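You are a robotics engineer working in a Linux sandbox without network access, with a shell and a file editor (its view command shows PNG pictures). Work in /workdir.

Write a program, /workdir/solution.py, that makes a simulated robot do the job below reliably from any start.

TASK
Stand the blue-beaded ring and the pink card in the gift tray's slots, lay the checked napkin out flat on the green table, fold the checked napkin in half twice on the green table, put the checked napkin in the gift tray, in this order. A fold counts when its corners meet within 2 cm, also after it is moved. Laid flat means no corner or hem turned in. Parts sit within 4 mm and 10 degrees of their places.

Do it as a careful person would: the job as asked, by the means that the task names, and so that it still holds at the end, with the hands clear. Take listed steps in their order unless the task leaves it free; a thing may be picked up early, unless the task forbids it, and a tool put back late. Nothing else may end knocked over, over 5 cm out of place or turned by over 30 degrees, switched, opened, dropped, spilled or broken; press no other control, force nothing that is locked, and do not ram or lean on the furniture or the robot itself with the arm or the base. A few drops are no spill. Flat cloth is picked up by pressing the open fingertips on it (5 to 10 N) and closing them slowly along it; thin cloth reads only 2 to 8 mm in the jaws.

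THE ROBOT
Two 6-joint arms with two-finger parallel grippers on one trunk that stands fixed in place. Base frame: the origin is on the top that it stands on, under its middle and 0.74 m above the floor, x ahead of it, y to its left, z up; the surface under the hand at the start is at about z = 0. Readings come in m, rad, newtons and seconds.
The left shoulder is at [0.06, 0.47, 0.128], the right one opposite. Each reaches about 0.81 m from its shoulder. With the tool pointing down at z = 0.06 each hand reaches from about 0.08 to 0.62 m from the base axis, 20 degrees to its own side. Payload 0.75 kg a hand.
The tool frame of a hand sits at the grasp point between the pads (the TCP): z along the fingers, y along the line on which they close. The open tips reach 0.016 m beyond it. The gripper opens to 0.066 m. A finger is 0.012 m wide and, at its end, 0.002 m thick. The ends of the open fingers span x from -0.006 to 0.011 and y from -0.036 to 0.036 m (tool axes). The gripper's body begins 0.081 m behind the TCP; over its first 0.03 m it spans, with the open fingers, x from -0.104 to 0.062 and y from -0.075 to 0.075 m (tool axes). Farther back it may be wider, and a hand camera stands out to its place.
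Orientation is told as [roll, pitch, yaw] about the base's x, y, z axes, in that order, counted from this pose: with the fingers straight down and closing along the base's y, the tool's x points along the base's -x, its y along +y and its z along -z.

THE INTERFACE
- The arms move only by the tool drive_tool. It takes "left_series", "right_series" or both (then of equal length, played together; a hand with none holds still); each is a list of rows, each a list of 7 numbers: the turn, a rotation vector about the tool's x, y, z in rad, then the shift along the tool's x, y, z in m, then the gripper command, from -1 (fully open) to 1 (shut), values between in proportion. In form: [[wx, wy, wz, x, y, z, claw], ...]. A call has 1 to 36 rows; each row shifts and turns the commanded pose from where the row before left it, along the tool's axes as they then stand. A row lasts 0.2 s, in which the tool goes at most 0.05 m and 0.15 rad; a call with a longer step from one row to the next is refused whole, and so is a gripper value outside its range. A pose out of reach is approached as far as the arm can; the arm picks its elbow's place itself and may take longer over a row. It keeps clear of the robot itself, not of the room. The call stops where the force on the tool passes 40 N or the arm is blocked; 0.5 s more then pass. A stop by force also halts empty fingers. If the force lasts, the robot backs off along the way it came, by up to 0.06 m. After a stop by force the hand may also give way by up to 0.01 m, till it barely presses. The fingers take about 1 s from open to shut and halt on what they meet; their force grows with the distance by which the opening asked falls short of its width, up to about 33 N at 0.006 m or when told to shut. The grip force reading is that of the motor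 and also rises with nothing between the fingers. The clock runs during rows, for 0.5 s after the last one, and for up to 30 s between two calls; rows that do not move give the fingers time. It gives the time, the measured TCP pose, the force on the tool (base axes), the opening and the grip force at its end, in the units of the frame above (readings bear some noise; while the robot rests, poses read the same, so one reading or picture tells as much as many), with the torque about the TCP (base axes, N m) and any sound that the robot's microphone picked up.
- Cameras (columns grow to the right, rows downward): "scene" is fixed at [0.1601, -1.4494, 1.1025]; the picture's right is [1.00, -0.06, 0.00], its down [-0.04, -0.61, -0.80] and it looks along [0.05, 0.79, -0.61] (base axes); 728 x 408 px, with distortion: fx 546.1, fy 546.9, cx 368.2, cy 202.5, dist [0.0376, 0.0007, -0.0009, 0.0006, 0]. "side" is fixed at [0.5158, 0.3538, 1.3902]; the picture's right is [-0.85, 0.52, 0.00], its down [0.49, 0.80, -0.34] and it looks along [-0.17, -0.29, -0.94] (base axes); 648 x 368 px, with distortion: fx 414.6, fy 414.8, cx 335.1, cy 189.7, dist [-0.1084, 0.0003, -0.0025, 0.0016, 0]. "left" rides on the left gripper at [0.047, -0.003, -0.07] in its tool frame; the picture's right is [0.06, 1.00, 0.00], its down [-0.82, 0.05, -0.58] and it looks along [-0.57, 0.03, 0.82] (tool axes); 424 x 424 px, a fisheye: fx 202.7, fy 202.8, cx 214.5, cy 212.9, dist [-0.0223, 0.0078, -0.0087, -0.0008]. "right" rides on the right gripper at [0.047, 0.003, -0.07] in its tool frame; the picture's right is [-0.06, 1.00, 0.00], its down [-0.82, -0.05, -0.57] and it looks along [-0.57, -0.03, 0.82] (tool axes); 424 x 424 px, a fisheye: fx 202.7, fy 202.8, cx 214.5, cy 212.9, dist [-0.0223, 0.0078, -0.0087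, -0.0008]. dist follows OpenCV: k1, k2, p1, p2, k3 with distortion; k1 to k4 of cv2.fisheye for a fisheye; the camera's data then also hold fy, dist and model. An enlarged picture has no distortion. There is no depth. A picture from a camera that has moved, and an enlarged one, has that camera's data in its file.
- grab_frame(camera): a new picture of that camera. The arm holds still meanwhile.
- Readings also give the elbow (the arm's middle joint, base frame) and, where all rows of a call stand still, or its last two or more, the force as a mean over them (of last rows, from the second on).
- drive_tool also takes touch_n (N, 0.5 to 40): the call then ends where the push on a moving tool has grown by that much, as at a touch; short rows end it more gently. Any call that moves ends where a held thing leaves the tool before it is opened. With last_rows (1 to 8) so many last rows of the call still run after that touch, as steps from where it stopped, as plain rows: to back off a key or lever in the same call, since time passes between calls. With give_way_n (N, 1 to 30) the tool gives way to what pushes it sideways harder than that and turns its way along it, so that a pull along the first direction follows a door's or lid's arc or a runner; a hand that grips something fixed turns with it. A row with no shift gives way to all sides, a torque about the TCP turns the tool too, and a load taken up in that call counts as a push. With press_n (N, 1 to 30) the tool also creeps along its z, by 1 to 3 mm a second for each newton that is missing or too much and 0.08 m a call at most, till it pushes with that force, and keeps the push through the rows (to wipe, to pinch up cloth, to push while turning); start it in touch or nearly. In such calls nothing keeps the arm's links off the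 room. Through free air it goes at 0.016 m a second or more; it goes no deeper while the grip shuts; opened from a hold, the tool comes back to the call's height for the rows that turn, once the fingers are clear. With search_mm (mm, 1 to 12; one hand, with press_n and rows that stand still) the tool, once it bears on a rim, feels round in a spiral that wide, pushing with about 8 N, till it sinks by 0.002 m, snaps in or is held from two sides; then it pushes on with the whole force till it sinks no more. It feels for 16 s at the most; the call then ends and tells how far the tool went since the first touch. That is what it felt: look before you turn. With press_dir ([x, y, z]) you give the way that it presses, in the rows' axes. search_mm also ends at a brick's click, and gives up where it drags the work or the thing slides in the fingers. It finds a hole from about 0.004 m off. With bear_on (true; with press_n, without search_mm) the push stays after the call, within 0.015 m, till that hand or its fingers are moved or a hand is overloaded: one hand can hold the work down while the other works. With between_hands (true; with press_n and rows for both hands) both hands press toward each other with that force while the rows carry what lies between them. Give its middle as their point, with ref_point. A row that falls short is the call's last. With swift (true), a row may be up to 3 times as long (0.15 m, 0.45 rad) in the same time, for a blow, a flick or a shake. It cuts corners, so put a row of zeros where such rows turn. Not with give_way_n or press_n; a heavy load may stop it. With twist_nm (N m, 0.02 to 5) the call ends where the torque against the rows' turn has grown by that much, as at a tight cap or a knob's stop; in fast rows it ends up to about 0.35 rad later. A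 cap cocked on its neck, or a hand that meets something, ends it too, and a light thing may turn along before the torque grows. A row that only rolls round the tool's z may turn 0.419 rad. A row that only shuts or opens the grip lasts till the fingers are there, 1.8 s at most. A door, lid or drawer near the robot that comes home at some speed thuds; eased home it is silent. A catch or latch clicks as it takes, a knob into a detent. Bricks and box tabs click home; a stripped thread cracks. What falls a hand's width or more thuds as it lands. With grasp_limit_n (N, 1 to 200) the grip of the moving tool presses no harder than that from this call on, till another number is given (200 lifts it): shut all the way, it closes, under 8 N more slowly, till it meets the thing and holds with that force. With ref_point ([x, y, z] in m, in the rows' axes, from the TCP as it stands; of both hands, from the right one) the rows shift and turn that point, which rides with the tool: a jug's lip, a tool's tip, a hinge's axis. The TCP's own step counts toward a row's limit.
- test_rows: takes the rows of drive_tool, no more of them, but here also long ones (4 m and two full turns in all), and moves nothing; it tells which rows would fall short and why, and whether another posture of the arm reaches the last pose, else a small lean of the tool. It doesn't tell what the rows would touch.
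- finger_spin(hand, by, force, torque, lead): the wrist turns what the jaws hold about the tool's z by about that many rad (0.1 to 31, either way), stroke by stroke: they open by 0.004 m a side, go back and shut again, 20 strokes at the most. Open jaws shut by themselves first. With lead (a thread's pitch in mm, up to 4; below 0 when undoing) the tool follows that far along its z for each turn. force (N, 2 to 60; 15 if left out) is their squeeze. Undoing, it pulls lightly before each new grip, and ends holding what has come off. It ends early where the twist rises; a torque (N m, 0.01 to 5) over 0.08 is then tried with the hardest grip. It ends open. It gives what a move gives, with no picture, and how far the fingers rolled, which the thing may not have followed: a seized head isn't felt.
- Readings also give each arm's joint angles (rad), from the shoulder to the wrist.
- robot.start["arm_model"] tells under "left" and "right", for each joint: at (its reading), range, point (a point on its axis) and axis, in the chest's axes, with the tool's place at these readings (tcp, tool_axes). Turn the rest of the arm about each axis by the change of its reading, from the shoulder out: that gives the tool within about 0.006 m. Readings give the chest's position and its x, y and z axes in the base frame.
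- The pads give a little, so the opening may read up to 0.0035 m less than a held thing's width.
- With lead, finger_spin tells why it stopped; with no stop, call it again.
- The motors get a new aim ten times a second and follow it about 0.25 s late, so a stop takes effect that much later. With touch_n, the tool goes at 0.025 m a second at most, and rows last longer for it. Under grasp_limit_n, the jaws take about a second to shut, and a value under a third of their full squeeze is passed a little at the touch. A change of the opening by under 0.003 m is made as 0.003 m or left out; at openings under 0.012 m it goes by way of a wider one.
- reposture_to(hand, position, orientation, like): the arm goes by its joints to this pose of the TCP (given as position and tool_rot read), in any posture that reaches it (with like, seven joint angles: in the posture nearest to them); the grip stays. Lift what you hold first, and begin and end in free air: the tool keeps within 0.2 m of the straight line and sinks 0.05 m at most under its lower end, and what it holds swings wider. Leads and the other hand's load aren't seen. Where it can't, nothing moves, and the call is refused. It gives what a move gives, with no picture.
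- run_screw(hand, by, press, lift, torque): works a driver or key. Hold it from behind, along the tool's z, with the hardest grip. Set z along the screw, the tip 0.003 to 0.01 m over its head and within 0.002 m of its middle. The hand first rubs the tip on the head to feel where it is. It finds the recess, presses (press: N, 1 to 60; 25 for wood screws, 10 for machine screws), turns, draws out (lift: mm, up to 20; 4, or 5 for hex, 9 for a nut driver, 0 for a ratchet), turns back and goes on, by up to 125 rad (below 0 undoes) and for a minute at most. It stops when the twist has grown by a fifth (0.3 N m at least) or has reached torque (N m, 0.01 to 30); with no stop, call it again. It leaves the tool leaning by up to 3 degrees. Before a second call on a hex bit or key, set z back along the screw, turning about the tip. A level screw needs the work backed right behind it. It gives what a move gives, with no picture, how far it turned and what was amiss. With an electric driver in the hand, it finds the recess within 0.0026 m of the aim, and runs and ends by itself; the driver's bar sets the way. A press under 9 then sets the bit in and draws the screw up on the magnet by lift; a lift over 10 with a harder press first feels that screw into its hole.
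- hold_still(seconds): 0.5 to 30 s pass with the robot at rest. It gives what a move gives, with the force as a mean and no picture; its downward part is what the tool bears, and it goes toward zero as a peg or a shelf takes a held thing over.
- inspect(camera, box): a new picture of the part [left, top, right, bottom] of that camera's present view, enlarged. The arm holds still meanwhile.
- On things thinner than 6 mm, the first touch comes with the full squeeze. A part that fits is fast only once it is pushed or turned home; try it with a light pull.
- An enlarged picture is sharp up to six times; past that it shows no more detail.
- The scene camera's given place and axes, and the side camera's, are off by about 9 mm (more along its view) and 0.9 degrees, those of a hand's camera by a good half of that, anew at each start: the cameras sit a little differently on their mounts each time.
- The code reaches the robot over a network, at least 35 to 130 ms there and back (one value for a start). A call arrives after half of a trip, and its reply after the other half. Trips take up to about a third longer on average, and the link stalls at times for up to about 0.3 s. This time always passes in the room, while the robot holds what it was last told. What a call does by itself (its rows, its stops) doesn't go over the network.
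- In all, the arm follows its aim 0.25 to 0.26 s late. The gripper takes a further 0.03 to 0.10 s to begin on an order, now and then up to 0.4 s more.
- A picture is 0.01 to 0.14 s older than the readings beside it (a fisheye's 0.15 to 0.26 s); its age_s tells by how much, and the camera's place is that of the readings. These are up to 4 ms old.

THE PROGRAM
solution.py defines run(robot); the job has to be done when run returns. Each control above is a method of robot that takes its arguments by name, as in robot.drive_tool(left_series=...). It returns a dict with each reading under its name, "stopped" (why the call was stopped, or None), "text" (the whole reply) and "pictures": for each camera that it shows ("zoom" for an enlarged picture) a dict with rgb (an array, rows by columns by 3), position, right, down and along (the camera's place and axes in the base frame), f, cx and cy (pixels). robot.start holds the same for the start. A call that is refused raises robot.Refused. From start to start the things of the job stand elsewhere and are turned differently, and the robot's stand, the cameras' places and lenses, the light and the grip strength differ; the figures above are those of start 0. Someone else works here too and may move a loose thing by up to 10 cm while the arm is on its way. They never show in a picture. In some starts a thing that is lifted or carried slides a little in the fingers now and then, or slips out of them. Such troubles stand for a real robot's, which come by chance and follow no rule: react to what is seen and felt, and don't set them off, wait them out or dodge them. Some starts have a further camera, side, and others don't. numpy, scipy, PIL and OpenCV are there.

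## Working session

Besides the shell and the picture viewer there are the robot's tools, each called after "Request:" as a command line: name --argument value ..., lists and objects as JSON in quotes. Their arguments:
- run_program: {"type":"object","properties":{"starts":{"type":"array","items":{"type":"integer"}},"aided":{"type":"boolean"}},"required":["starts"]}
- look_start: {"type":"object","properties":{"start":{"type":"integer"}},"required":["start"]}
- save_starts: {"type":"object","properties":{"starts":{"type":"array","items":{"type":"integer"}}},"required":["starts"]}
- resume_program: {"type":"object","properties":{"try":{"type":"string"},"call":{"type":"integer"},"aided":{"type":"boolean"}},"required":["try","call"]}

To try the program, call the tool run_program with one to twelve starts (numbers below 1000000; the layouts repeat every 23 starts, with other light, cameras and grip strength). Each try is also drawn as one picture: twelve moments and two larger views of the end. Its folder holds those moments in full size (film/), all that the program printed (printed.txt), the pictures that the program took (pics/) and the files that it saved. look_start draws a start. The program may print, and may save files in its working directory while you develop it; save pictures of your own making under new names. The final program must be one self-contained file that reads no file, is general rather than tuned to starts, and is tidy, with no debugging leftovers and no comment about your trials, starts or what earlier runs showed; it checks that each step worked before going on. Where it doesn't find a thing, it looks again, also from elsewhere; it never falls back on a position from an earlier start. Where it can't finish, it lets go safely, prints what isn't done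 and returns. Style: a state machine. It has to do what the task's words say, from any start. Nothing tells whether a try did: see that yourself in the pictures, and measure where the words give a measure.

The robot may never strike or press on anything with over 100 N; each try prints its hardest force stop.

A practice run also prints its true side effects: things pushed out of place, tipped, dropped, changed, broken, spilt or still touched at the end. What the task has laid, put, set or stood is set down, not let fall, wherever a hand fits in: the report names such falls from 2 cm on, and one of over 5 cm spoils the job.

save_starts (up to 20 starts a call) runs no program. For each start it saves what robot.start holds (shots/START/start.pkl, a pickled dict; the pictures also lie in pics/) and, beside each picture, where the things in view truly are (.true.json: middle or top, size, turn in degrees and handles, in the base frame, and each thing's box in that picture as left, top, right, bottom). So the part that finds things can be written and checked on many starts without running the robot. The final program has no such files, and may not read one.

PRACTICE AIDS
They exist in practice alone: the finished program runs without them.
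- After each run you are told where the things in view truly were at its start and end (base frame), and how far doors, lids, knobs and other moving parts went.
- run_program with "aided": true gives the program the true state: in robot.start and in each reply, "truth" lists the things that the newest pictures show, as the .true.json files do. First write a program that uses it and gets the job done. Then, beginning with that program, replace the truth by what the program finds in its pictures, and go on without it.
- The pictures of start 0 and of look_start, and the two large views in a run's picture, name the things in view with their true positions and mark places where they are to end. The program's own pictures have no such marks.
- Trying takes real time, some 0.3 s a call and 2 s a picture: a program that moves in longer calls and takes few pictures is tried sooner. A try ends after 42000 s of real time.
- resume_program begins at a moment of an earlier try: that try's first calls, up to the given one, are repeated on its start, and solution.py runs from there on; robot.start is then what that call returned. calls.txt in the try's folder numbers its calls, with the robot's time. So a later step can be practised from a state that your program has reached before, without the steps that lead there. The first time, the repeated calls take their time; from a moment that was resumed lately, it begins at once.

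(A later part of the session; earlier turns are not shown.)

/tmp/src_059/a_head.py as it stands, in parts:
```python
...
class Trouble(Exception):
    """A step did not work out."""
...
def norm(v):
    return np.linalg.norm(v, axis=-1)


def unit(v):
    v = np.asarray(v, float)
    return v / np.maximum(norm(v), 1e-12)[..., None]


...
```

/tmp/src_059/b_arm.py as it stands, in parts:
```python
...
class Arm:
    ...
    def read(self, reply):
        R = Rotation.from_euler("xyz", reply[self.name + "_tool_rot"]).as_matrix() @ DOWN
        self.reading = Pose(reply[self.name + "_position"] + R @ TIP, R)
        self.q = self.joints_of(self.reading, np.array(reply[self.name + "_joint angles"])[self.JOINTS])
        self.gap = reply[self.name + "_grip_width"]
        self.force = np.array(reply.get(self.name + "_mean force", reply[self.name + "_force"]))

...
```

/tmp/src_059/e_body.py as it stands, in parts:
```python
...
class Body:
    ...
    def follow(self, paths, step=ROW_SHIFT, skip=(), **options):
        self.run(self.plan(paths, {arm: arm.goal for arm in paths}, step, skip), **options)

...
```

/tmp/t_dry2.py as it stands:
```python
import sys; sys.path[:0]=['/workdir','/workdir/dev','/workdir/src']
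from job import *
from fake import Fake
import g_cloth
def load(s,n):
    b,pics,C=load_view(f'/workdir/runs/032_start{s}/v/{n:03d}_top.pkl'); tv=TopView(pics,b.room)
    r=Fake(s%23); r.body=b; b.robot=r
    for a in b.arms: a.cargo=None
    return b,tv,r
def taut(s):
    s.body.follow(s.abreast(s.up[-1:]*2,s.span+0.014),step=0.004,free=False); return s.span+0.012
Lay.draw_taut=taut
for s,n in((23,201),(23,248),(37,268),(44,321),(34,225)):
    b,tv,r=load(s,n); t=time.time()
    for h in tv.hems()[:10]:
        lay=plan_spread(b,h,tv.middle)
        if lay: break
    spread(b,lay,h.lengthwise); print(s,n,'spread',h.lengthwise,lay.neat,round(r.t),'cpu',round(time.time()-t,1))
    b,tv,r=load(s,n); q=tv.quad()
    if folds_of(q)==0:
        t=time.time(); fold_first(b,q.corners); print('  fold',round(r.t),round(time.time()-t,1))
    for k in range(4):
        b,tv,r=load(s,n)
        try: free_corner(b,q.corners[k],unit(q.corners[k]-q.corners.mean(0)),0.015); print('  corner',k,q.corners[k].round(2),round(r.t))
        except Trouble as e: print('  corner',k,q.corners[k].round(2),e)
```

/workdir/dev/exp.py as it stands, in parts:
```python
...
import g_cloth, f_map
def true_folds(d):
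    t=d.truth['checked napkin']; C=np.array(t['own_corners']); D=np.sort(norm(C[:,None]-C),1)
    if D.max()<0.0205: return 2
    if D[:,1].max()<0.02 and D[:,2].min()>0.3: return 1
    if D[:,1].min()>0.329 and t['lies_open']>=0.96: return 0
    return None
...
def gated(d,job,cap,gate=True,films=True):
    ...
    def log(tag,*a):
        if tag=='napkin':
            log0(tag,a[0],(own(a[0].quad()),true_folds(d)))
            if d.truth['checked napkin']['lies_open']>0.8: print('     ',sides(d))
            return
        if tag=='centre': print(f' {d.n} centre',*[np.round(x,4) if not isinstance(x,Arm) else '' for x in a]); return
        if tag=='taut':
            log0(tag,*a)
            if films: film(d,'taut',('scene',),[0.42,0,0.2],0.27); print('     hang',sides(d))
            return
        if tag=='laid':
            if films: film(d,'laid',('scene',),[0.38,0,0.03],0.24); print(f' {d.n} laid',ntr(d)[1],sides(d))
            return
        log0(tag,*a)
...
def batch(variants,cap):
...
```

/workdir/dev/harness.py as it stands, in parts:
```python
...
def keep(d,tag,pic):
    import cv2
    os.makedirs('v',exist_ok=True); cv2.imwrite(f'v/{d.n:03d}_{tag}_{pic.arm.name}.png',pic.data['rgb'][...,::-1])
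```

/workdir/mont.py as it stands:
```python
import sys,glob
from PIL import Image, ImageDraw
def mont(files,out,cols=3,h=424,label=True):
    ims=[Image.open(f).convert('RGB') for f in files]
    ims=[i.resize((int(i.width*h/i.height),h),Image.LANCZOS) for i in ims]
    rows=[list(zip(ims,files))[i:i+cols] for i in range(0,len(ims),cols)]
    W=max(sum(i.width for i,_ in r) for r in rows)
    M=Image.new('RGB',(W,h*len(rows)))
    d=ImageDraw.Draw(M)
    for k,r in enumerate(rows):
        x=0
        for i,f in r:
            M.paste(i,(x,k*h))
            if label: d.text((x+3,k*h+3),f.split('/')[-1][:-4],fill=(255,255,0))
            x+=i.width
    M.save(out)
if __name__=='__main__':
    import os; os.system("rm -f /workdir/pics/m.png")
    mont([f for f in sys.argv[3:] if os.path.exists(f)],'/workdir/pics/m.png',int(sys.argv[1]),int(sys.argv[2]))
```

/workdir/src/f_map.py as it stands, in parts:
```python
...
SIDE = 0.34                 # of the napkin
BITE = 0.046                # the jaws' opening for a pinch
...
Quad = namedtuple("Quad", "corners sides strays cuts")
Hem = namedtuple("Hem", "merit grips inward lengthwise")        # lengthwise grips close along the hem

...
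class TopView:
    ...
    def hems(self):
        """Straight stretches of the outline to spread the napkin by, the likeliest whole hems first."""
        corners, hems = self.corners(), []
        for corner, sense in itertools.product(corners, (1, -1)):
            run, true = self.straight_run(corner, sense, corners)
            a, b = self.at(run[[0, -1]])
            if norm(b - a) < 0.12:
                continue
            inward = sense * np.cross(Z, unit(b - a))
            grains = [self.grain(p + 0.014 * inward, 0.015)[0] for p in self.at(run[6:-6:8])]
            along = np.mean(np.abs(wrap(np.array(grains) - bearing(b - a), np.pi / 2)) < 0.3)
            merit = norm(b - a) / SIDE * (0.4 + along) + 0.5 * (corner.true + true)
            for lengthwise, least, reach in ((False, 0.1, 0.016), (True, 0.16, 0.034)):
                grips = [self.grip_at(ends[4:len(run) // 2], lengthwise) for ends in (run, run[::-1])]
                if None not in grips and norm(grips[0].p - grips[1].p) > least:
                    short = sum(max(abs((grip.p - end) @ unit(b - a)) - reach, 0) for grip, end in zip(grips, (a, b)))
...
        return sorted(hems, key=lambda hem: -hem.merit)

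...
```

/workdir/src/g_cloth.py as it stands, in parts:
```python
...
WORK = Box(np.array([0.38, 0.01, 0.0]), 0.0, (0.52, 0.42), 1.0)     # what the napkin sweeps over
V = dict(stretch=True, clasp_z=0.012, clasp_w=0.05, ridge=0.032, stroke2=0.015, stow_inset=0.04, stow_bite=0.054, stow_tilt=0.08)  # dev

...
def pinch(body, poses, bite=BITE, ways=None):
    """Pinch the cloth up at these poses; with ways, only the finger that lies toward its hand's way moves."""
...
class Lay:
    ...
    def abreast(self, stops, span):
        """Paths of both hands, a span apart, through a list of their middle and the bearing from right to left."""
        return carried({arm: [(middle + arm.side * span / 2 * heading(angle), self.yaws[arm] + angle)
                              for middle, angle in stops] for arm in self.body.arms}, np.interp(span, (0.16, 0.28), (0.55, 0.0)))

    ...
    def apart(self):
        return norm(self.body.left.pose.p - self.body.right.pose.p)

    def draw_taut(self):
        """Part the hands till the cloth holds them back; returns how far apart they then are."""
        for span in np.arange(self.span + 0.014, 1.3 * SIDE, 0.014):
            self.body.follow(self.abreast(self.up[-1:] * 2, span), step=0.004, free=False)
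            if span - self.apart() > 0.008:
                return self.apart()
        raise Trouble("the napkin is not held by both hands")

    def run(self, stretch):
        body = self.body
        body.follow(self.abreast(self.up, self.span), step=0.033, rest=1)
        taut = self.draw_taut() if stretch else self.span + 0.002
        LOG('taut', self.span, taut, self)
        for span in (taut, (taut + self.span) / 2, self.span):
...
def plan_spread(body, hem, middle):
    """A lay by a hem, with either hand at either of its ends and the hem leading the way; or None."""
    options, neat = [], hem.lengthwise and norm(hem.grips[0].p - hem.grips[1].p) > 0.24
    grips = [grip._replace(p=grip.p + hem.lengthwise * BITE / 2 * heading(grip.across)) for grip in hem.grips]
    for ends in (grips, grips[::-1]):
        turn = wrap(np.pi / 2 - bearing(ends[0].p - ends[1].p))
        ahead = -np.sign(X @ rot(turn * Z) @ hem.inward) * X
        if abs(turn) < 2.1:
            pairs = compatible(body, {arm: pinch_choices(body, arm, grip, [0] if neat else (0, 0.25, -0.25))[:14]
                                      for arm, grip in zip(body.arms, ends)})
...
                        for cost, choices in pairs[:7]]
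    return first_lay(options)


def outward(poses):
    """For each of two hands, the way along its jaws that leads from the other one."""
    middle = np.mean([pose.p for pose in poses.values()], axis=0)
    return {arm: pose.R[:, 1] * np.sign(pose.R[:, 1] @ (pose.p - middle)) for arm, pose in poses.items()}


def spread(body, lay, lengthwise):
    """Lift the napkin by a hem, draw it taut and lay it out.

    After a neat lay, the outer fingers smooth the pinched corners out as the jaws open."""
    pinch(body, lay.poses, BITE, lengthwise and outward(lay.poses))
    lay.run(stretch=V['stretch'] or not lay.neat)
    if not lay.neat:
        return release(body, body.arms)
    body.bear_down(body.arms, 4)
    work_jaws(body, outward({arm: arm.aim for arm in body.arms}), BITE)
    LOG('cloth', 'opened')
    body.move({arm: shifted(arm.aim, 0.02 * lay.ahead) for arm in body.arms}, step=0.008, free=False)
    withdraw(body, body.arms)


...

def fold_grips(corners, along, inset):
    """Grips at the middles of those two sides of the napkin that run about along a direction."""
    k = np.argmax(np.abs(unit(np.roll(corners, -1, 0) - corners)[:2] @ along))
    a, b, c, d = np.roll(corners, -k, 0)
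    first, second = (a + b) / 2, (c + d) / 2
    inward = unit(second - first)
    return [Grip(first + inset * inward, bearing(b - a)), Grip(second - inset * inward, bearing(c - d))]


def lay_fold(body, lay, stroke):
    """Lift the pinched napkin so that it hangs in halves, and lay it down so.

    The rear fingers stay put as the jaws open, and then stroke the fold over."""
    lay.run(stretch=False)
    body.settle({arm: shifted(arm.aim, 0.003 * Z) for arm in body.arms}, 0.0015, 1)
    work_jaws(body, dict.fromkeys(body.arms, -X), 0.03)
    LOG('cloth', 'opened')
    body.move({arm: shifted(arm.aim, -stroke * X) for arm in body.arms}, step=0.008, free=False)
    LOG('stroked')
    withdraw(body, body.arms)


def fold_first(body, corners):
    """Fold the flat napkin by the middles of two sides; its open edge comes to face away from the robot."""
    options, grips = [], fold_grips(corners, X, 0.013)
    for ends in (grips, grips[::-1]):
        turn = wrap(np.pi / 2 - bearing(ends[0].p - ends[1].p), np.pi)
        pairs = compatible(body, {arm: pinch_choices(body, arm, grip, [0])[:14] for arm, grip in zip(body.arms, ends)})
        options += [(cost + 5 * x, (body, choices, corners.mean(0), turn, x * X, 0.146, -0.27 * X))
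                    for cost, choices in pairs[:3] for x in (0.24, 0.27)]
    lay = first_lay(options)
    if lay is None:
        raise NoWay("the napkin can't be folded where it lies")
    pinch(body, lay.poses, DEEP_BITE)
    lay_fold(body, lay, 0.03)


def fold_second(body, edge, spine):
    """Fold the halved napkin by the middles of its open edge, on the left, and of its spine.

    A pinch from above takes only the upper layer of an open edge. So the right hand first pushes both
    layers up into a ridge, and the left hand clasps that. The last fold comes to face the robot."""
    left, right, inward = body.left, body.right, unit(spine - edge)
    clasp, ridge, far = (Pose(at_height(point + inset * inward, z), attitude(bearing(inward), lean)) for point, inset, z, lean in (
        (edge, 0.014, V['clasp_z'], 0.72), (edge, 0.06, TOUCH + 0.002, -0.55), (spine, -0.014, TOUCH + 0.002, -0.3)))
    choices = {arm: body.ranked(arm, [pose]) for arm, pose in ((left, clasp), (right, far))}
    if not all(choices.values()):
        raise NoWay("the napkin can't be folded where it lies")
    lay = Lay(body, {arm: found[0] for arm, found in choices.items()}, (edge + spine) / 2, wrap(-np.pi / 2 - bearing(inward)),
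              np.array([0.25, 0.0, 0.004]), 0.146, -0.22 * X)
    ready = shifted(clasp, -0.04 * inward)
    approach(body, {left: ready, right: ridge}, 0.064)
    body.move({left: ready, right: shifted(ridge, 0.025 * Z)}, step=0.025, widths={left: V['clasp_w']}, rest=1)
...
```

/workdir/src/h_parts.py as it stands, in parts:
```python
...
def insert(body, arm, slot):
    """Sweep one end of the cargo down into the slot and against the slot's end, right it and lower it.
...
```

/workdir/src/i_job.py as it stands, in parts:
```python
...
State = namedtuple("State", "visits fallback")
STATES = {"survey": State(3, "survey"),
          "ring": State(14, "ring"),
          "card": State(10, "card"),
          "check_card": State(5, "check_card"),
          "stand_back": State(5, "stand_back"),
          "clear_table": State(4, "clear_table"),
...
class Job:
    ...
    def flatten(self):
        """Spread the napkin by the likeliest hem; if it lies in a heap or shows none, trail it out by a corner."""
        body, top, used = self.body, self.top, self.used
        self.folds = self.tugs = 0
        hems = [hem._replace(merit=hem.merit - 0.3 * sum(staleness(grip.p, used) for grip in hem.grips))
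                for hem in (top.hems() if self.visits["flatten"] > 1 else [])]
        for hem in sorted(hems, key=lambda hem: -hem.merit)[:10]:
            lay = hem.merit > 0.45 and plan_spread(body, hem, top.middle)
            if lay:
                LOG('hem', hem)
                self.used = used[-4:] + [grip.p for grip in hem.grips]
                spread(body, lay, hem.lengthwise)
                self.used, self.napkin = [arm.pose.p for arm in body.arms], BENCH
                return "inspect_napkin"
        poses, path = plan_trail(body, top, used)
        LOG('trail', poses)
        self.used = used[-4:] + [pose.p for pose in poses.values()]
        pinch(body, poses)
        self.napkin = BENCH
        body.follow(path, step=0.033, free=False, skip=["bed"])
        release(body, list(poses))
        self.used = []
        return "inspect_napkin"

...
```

Request:
resume_program --try "012_start6" --call 124 --aided true

```text
start 6: the program ran to its end; ended at 279 s after 56 calls; force stops 0; side effects: none; picture: runs/061_start6/film.png
truly, at the start (base frame, m): blue-beaded ring middle [0.127, 0.292, 0.038], turned 159.0 degrees; pink card middle [0.236, 0.428, 0.038], turned -68.0 degrees; checked napkin middle [0.408, 0.293, 0.024], its own corners [[0.302, 0.297, 0.009], [0.389, 0.221, 0.001], [0.391, 0.221, 0.019], [0.433, 0.418, 0.003]], 19% lying open; green table top [0.33, 0.005, 0.0], turned -90.0 degrees; gift tray top [0.305, -0.33, 0.005], turned -90.0 degrees; card stand middle [0.237, 0.429, 0.013], turned -68.0 degrees; ring block middle [0.21, 0.275, 0.015], turned -90.0 degrees; gift tray middle [0.33, -0.33, 0.016], turned -90.0 degrees
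truly, at the end (base frame, m): blue-beaded ring middle [0.127, 0.292, 0.038], turned 159.0 degrees; pink card middle [0.236, 0.428, 0.038], turned -68.0 degrees; checked napkin middle [0.338, 0.018, 0.002], its own corners [[0.484, 0.205, 0.001], [0.176, 0.173, 0.001], [0.184, -0.162, 0.001], [0.528, -0.13, 0.004]], 94% lying open; green table top [0.33, 0.005, 0.0], turned -90.0 degrees; gift tray top [0.305, -0.33, 0.005], turned -90.0 degrees; ring block middle [0.21, 0.275, 0.015], turned -90.0 degrees; gift tray middle [0.33, -0.33, 0.016], turned -90.0 degrees; card stand middle [0.237, 0.429, 0.013], turned -68.0 degrees
```

```bash
cd /workdir; cat runs/061_start6/out.txt; python mont.py 4 330 runs/061_start6/v/*.png
```

```text
124 t193 == inspect_napkin
 127 NAP area 0.0594 dev 3 sides [346 171 346 172] folds (1, 1) | open 0.50 top 16 pairs 7 8 [ 393 -173    3] [ 386 -174    1] [390 161   4] [390 168   1] cuts [3 1 6 7]
127 t195 == flatten
 127 hem 2.37L [ 380 -141] [380 139]
 134 pinch [[-0.7, 0.5, -2.0], [-0.6, -0.7, -1.1]] [0.0015, 0.0019] [0.0015, 0.0019]
 139 span 0.235 -> 0.275 [0.0015, 0.0019]
     hang 2:[ 257 -201  105] 3:[ 314 -133  399] 1:[326 125  82] 0:[312 135 410]
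 143 laid open 0.94 top 40 2:[ 185 -178    1] 3:[ 526 -142   10] 0:[524 131  18] 1:[193 166   1]
 150 cloth opened [510 159   3] 0.0462 [ 509 -156    3] 0.0456 | [536 133   1] [196 164   1] [ 181 -178    1] [ 525 -193    1]
152 t235 == inspect_napkin
 155 NAP area 0.1186 dev 5 sides [344 343 341 348] folds (0, 0) | open 0.99 top 12 cuts [5 2 6 6]
      2:[ 198 -185    1] 3:[ 544 -196    2] 0:[555 138   1] 1:[211 157   1]
155 t238 == flatten
 155 hem 2.38L [ 210 -157] [218 115]
 162 pinch [[-0.8, -0.1, -0.3], [-0.4, -1.3, -1.4]] [0.0019, 0.0019] [0.0019, 0.0019]
 166 span 0.226 -> 0.253 [0.002, 0.0019]
     hang 2:[ 407 -126  400] 3:[ 440 -133  121] 0:[445 197 159] 1:[438 135 393]
 170 laid open 0.86 top 32 2:[ 202 -128    5] 3:[ 531 -128    4] 0:[484 205   1] 1:[219 149   1]
 175 cloth opened [211 147   4] 0.0457 [ 211 -150    4] 0.0462 | [484 205   1] [208 182   1] [ 200 -166    1] [ 531 -128    4]
177 t276 == inspect_napkin
 180 NAP area 0.1117 dev 5 sides [342 346 347 303] folds (None, None) | open 0.94 top 27 cuts [ 1 10  5  4]
      2:[ 184 -162    1] 3:[ 528 -130    4] 0:[484 205   1] 1:[176 173   1]
END 278 calls 180 ring [127 292  38] y159 t0 card [236 428  38] y-68 t2 stand [237 429  13] y-68 t0 block [210 275  15] y-90 t0 open 0.94 top 27
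```

View /workdir/pics/m.png

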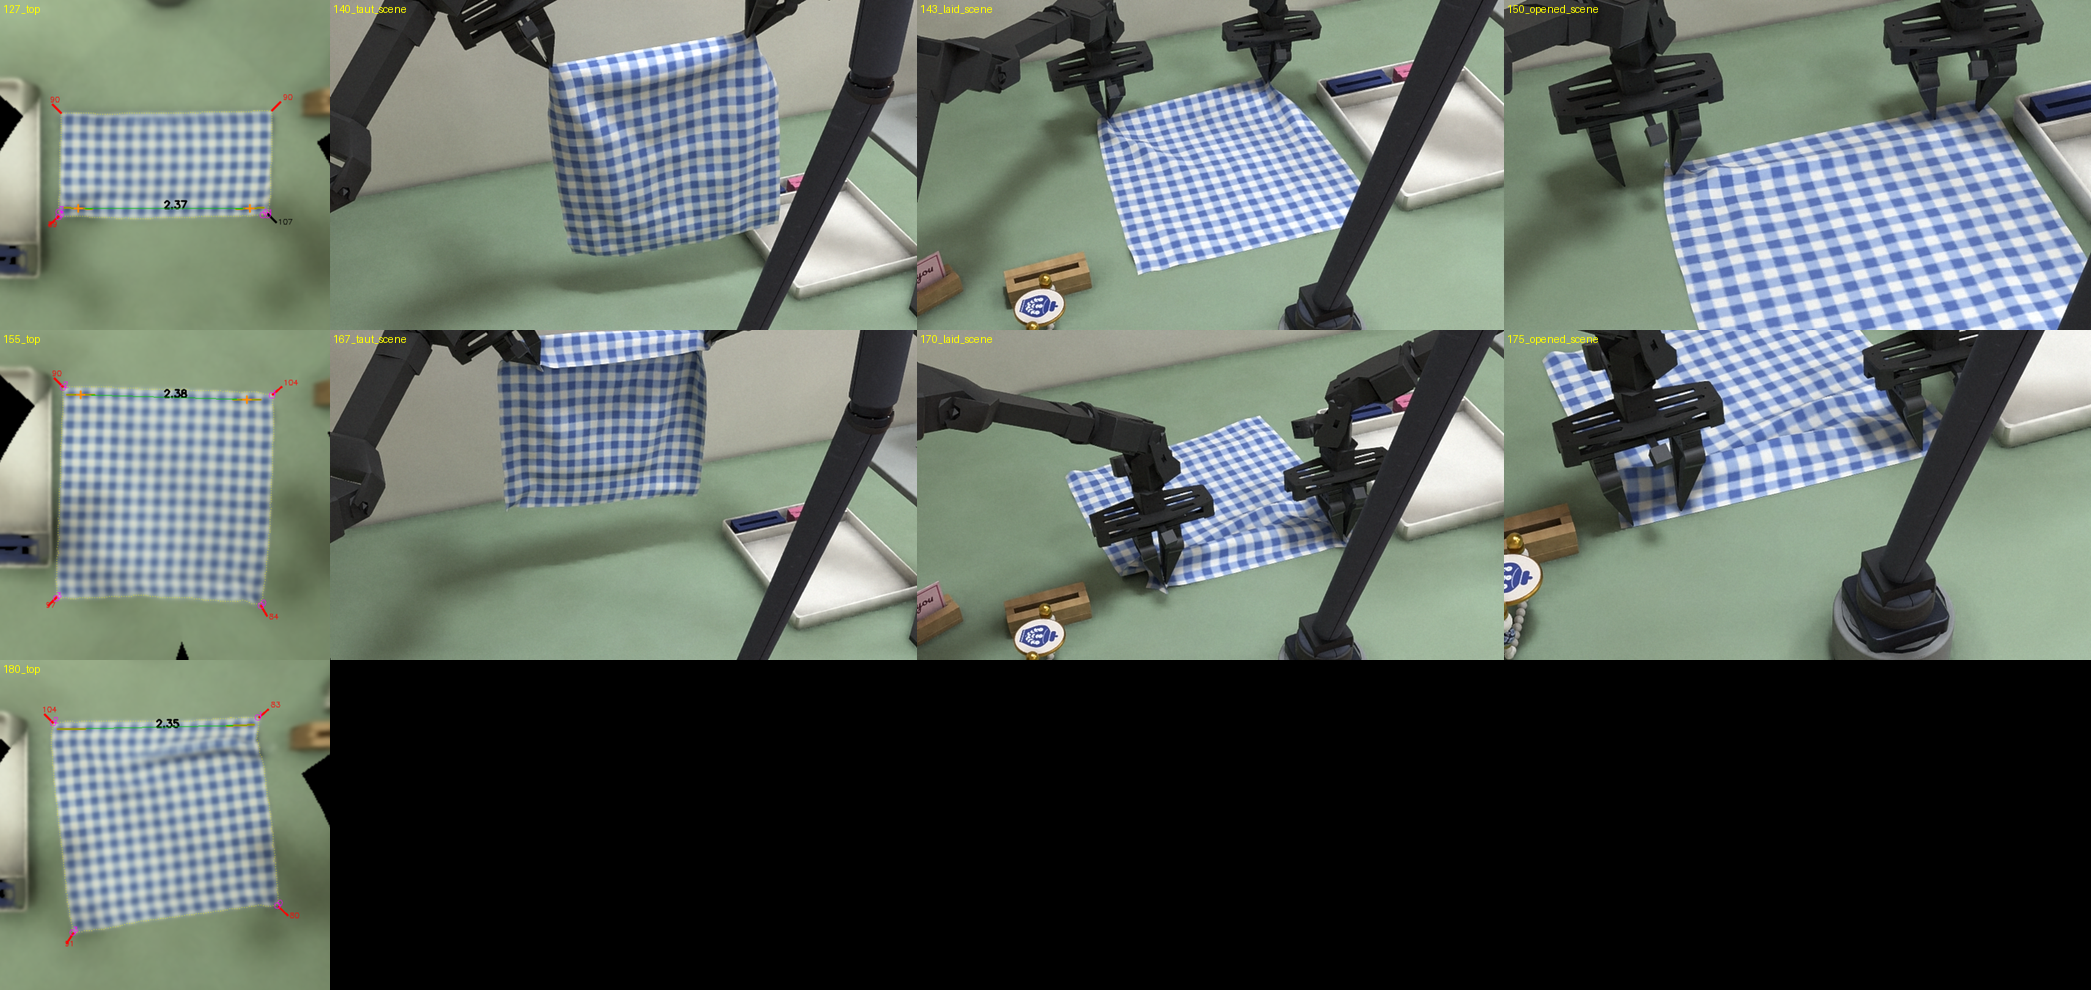

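```bash
cd /workdir; python - <<'E'
s=open('src/f_map.py').read()
s=s.replace('''"merit grips inward lengthwise")        # lengthwise''','''"merit grips inward length lengthwise")         # lengthwise''')
s=s.replace('''                    hems.append(Hem(merit - 6 * short + 0.3 * lengthwise * (norm(b - a) - 0.24) / 0.1, grips, inward, lengthwise))''','''                    hems.append(Hem(merit - 6 * short + 3 * lengthwise * (length - 0.24), grips, inward, length, lengthwise))''')
s=s.replace('''            if norm(b - a) < 0.12:
                continue
''','''            length = norm(b - a)
            if length < 0.12:
                continue
''')
s=s.replace("merit = norm(b - a) / SIDE * (0.4 + along) + 0.5 * (corner.true + true)","merit = length / SIDE * (0.4 + along) + 0.5 * (corner.true + true) - 0.1 * inward[0]")
open('src/f_map.py','w').write(s)
s=open('src/g_cloth.py').read()
s=s.replace('''    def draw_taut(self):
        """Part the hands till the cloth holds them back; returns how far apart they then are."""
        for span in np.arange(self.span + 0.014, 1.3 * SIDE, 0.014):
            self.body.follow(self.abreast(self.up[-1:] * 2, span), step=0.004, free=False)
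            if span - self.apart() > 0.008:
                return self.apart()
        raise Trouble("the napkin is not held by both hands")

    def run(self, stretch):
        body = self.body
        body.follow(self.abreast(self.up, self.span), step=0.033, rest=1)
        taut = self.draw_taut() if stretch else self.span + 0.002
''','''    def draw_taut(self, slack):
        """Part the hands by so much, or till the cloth holds them back; returns the span to keep."""
        for span in np.arange(self.span + 0.014, self.span + slack, 0.014):
            self.body.follow(self.abreast(self.up[-1:] * 2, span), step=0.004, free=False)
            if span - self.apart() > 0.008:
                return self.apart()
        return self.span + slack

    def run(self, slack=0.002):
        body = self.body
        body.follow(self.abreast(self.up, self.span), step=0.033, rest=1)
        taut = self.draw_taut(slack)
''')
s=s.replace('''            options += [(cost + 0.3 * abs(turn), (body, choices, middle, turn, 0.362 * X + 0.15 * ahead, 0.31, 0.42 * ahead, neat))
                        for cost, choices in pairs[:7]]''','''            way = (0.35 * X + 0.145 * ahead, 0.28 + 0.02 * ahead[0], 0.41 * ahead, neat)
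            options += [(cost + 0.3 * abs(turn) - ahead[0], (body, choices, middle, turn, *way)) for cost, choices in pairs[:7]]''')
s=s.replace("def spread(body, lay, lengthwise):","def spread(body, lay, hem):")
s=s.replace('''    pinch(body, lay.poses, BITE, lengthwise and outward(lay.poses))
    lay.run(stretch=V['stretch'] or not lay.neat)
''','''    pinch(body, lay.poses, BITE, hem.lengthwise and outward(lay.poses))
    lay.run(max(SIDE + V['over'] - hem.length, 0.004) if lay.neat else 1.1 * SIDE - lay.span)
''')
s=s.replace("lay.run(stretch=False)","lay.run()")
s=s.replace("V = dict(stretch=True,","V = dict(over=0.008, bias1=0.002, bias2=0.005,")
s=s.replace('''def fold_grips(corners, along, inset):
    """Grips at the middles of those two sides of the napkin that run about along a direction."""''','''def fold_grips(corners, along, inset):
    """Grips at the middles of those two sides of the napkin that run about along a direction."""''')
s=s.replace('''    options, grips = [], fold_grips(corners, X, 0.013)''','''    options, grips = [], fold_grips(corners + V['bias1'] * X, X, 0.013)''')
s=s.replace('''    left, right, inward = body.left, body.right, unit(spine - edge)
''','''    left, right, inward = body.left, body.right, unit(spine - edge)
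    edge, spine = edge + V['bias2'] * X, spine + V['bias2'] * X
''')
open('src/g_cloth.py','w').write(s)
s=open('src/i_job.py').read()
s=s.replace("spread(body, lay, hem.lengthwise)","spread(body, lay, hem)")
open('src/i_job.py','w').write(s)
s=open('/tmp/t_dry2.py').read()
s=s.replace("Lay.draw_taut=taut\n","").replace("spread(b,lay,h.lengthwise)","spread(b,lay,h)").replace("h.lengthwise,lay.neat,","h.lengthwise,lay.neat,lay.ahead,")
open('/tmp/t_dry2.py','w').write(s)
s=open('dev/exp.py').read()
s=s.replace('''        if tag=='centre':''','''        if tag=='state' and d.t>TCAP[0]: i_job.STATES.update({k:State(0,None) for k in('flatten','ring','card')})
        if tag=='centre':''').replace("def true_folds","TCAP=[760]\ndef true_folds")
open('dev/exp.py','w').write(s)
E
python /tmp/t_dry2.py | grep -v corner; python /tmp/t_f2.py 2>&1 | cut -c1-110 | grep -v "OK\|NEAT"; python /tmp/t_f2.py 2>&1 | grep -c NEAT;  cat dev/dry.sh dev/dry.py
```

```text
23 201 spread True True [1. 0. 0.] 29 cpu 1.4
23 248 spread True True [1. 0. 0.] 28 cpu 1.3
37 268 spread True True [-1. -0. -0.] 28 cpu 1.1
  fold 23 1.0
44 321 spread True True [1. 0. 0.] 29 cpu 0.9
  fold 23 0.8
34 225 spread True True [-1. -0. -0.] 31 cpu 1.3
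  fold 23 0.8
23 327 0.33 1.01x135:n7z0.4*7 1.01x135:n7z0.4*7 0.94x121:n13z0.4*2z0.0*3z0.1*3z0.3*5 0.94x121:n13z0.4*2z0.0*3z
23 344 0.28  0s
27 217 0.35 0.58x139:n0 0.53x139:n0 0.48x115:n0 2s
27 233 0.26 0.52x109:n0 0.47x109:n0 2s
34 260 0.32 1.44x133:n7z0.4*7 1.44x133:n7z0.4*7 1.11x118:n7z0.4*7 1.10x137:n14z0.4*5z0.0*4z0.1*1z0.3*4 1.10x13
36 128 0.40 1.05x125:n9z0.4*7z0.0*2 2s
37 154 0.35 0.55x173:n0 0.45x109:n0 2s
37 166 0.36 0.68x157:n0 0.66x147:n0 0.61x121:n0 1s
41 369 0.37 0.95x189:n0 0.74x136:n7z0.0*7 0.74x136:n7z0.0*7 4s
44 176 0.28  0s
44 193 0.27  0s
45 164 0.23 0.50x167:n0 0s
45 181 0.27  0s
65
#!/bin/bash
cd /workdir/dev; export OMP_NUM_THREADS=1 OPENBLAS_NUM_THREADS=1
echo "$@" | tr ' ' '\n' | xargs -P2 -I{} sh -c 'python dry.py {} 2>&1 | grep -v "CHECK\|^\[" | cut -c1-330 | tr "\n" " " | sed "s/\(end [0-9]*\).*/\1/; s/=== start//"; echo' | grep . | sort -n
"""kinematic dry run of the rigid part of the job"""
import sys,os; sys.path[:0]=['/workdir','/workdir/dev','/workdir/src']
from fake import *
from job import *
import h_parts,f_things
def dry(k):
    robot=Fake(k); d=Dev(robot); job=Job(d); b=robot.body=job.body; room=b.room
    for a in b.arms: b.synchronise(a)
    survey(b,0)
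    T=d.truth; t=T['green table_top']['top']; room.table=np.array([0,0.745,t[1]+0.62,0.08,0.62-t[1]]); job.note_tray(np.r_[T['gift tray']['centre'][:2],0])
    for n in('ring','full stand','block'):
        t=T[NAMES[n]]; note_place(room,n,Pose(at_height(t['centre'],0),rot(np.radians(t['yaw'])*Z)))
    c=np.array(T['checked napkin']['corners']); (x,y),size,ang=cv2.minAreaRect(c[:,:2].astype(np.float32)); room.boxes['napkin']=Box(np.array([x,y,0]),np.radians(ang),size,0.08)
    def veer(b,n,p):
        R=room.frames['stand'].R; sh=p-room.homes['stand'].p; note_place(room,n,Pose(p,rot(0.15*np.sign(np.cross(sh,p-b.left.shoulder)[2])*Z)@R))
    h_parts.refine=lambda p,f,*a,**k:(f,1.0); i_job.find=lambda *a:None; h_parts.find=veer; i_job.find_tray=lambda b,t:t
    g=b.grip
    def grip(w,*a,**k):
        g(w,*a,**k)
        for arm,v in w.items(): arm.gap={0.042:0.0513,0.015:0.03,0.021:0.036,0:0.0003,0.002:0.016}.get(round(v,3),v) if not k else v
    b.grip=grip; b.bear_down=lambda *a:None
    def log(tag,*a):
        if tag=='state': print(a[0][:2],end=' ')
        if tag=='gripped': print('%s%.0f'%(a[0].name[0],np.degrees(np.arccos(min(1,-a[0].pose.R[2,2])))),end=' ')
        if tag=='trouble':
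            import traceback; print('   at','<'.join(f'{f.name}:{f.lineno}' for f in traceback.extract_tb(a[0].__traceback__)[:0:-1]))
    HOOK[0]=log
    def skip(): job.done=5; return 'block_back'
    job.inspect_napkin=skip
    for s in STATES: STATES[s]=STATES[s]._replace(visits=3)
    t0=time.time(); job.run('ring')
    print({n:int(1e3*norm(room.frames[n].p-h.p)) for n,h in room.homes.items() if n!='ring'},'t',int(robot.t),'cpu',int(time.time()-t0))
for k in map(int,sys.argv[1:]):
    print('=== start',k); dry(k)
```

```bash
cd /workdir; df -h . | tail -1; cat > solution.py <<'E'
import sys; sys.path.insert(0,'/workdir/dev')
from exp import *
run=batch({s:dict(stroke2=(0.015,0.035)[s%2]) for s in range(46,58)},20)
E
```

```text
/dev/vda        252G   13G   69G  16% /
```

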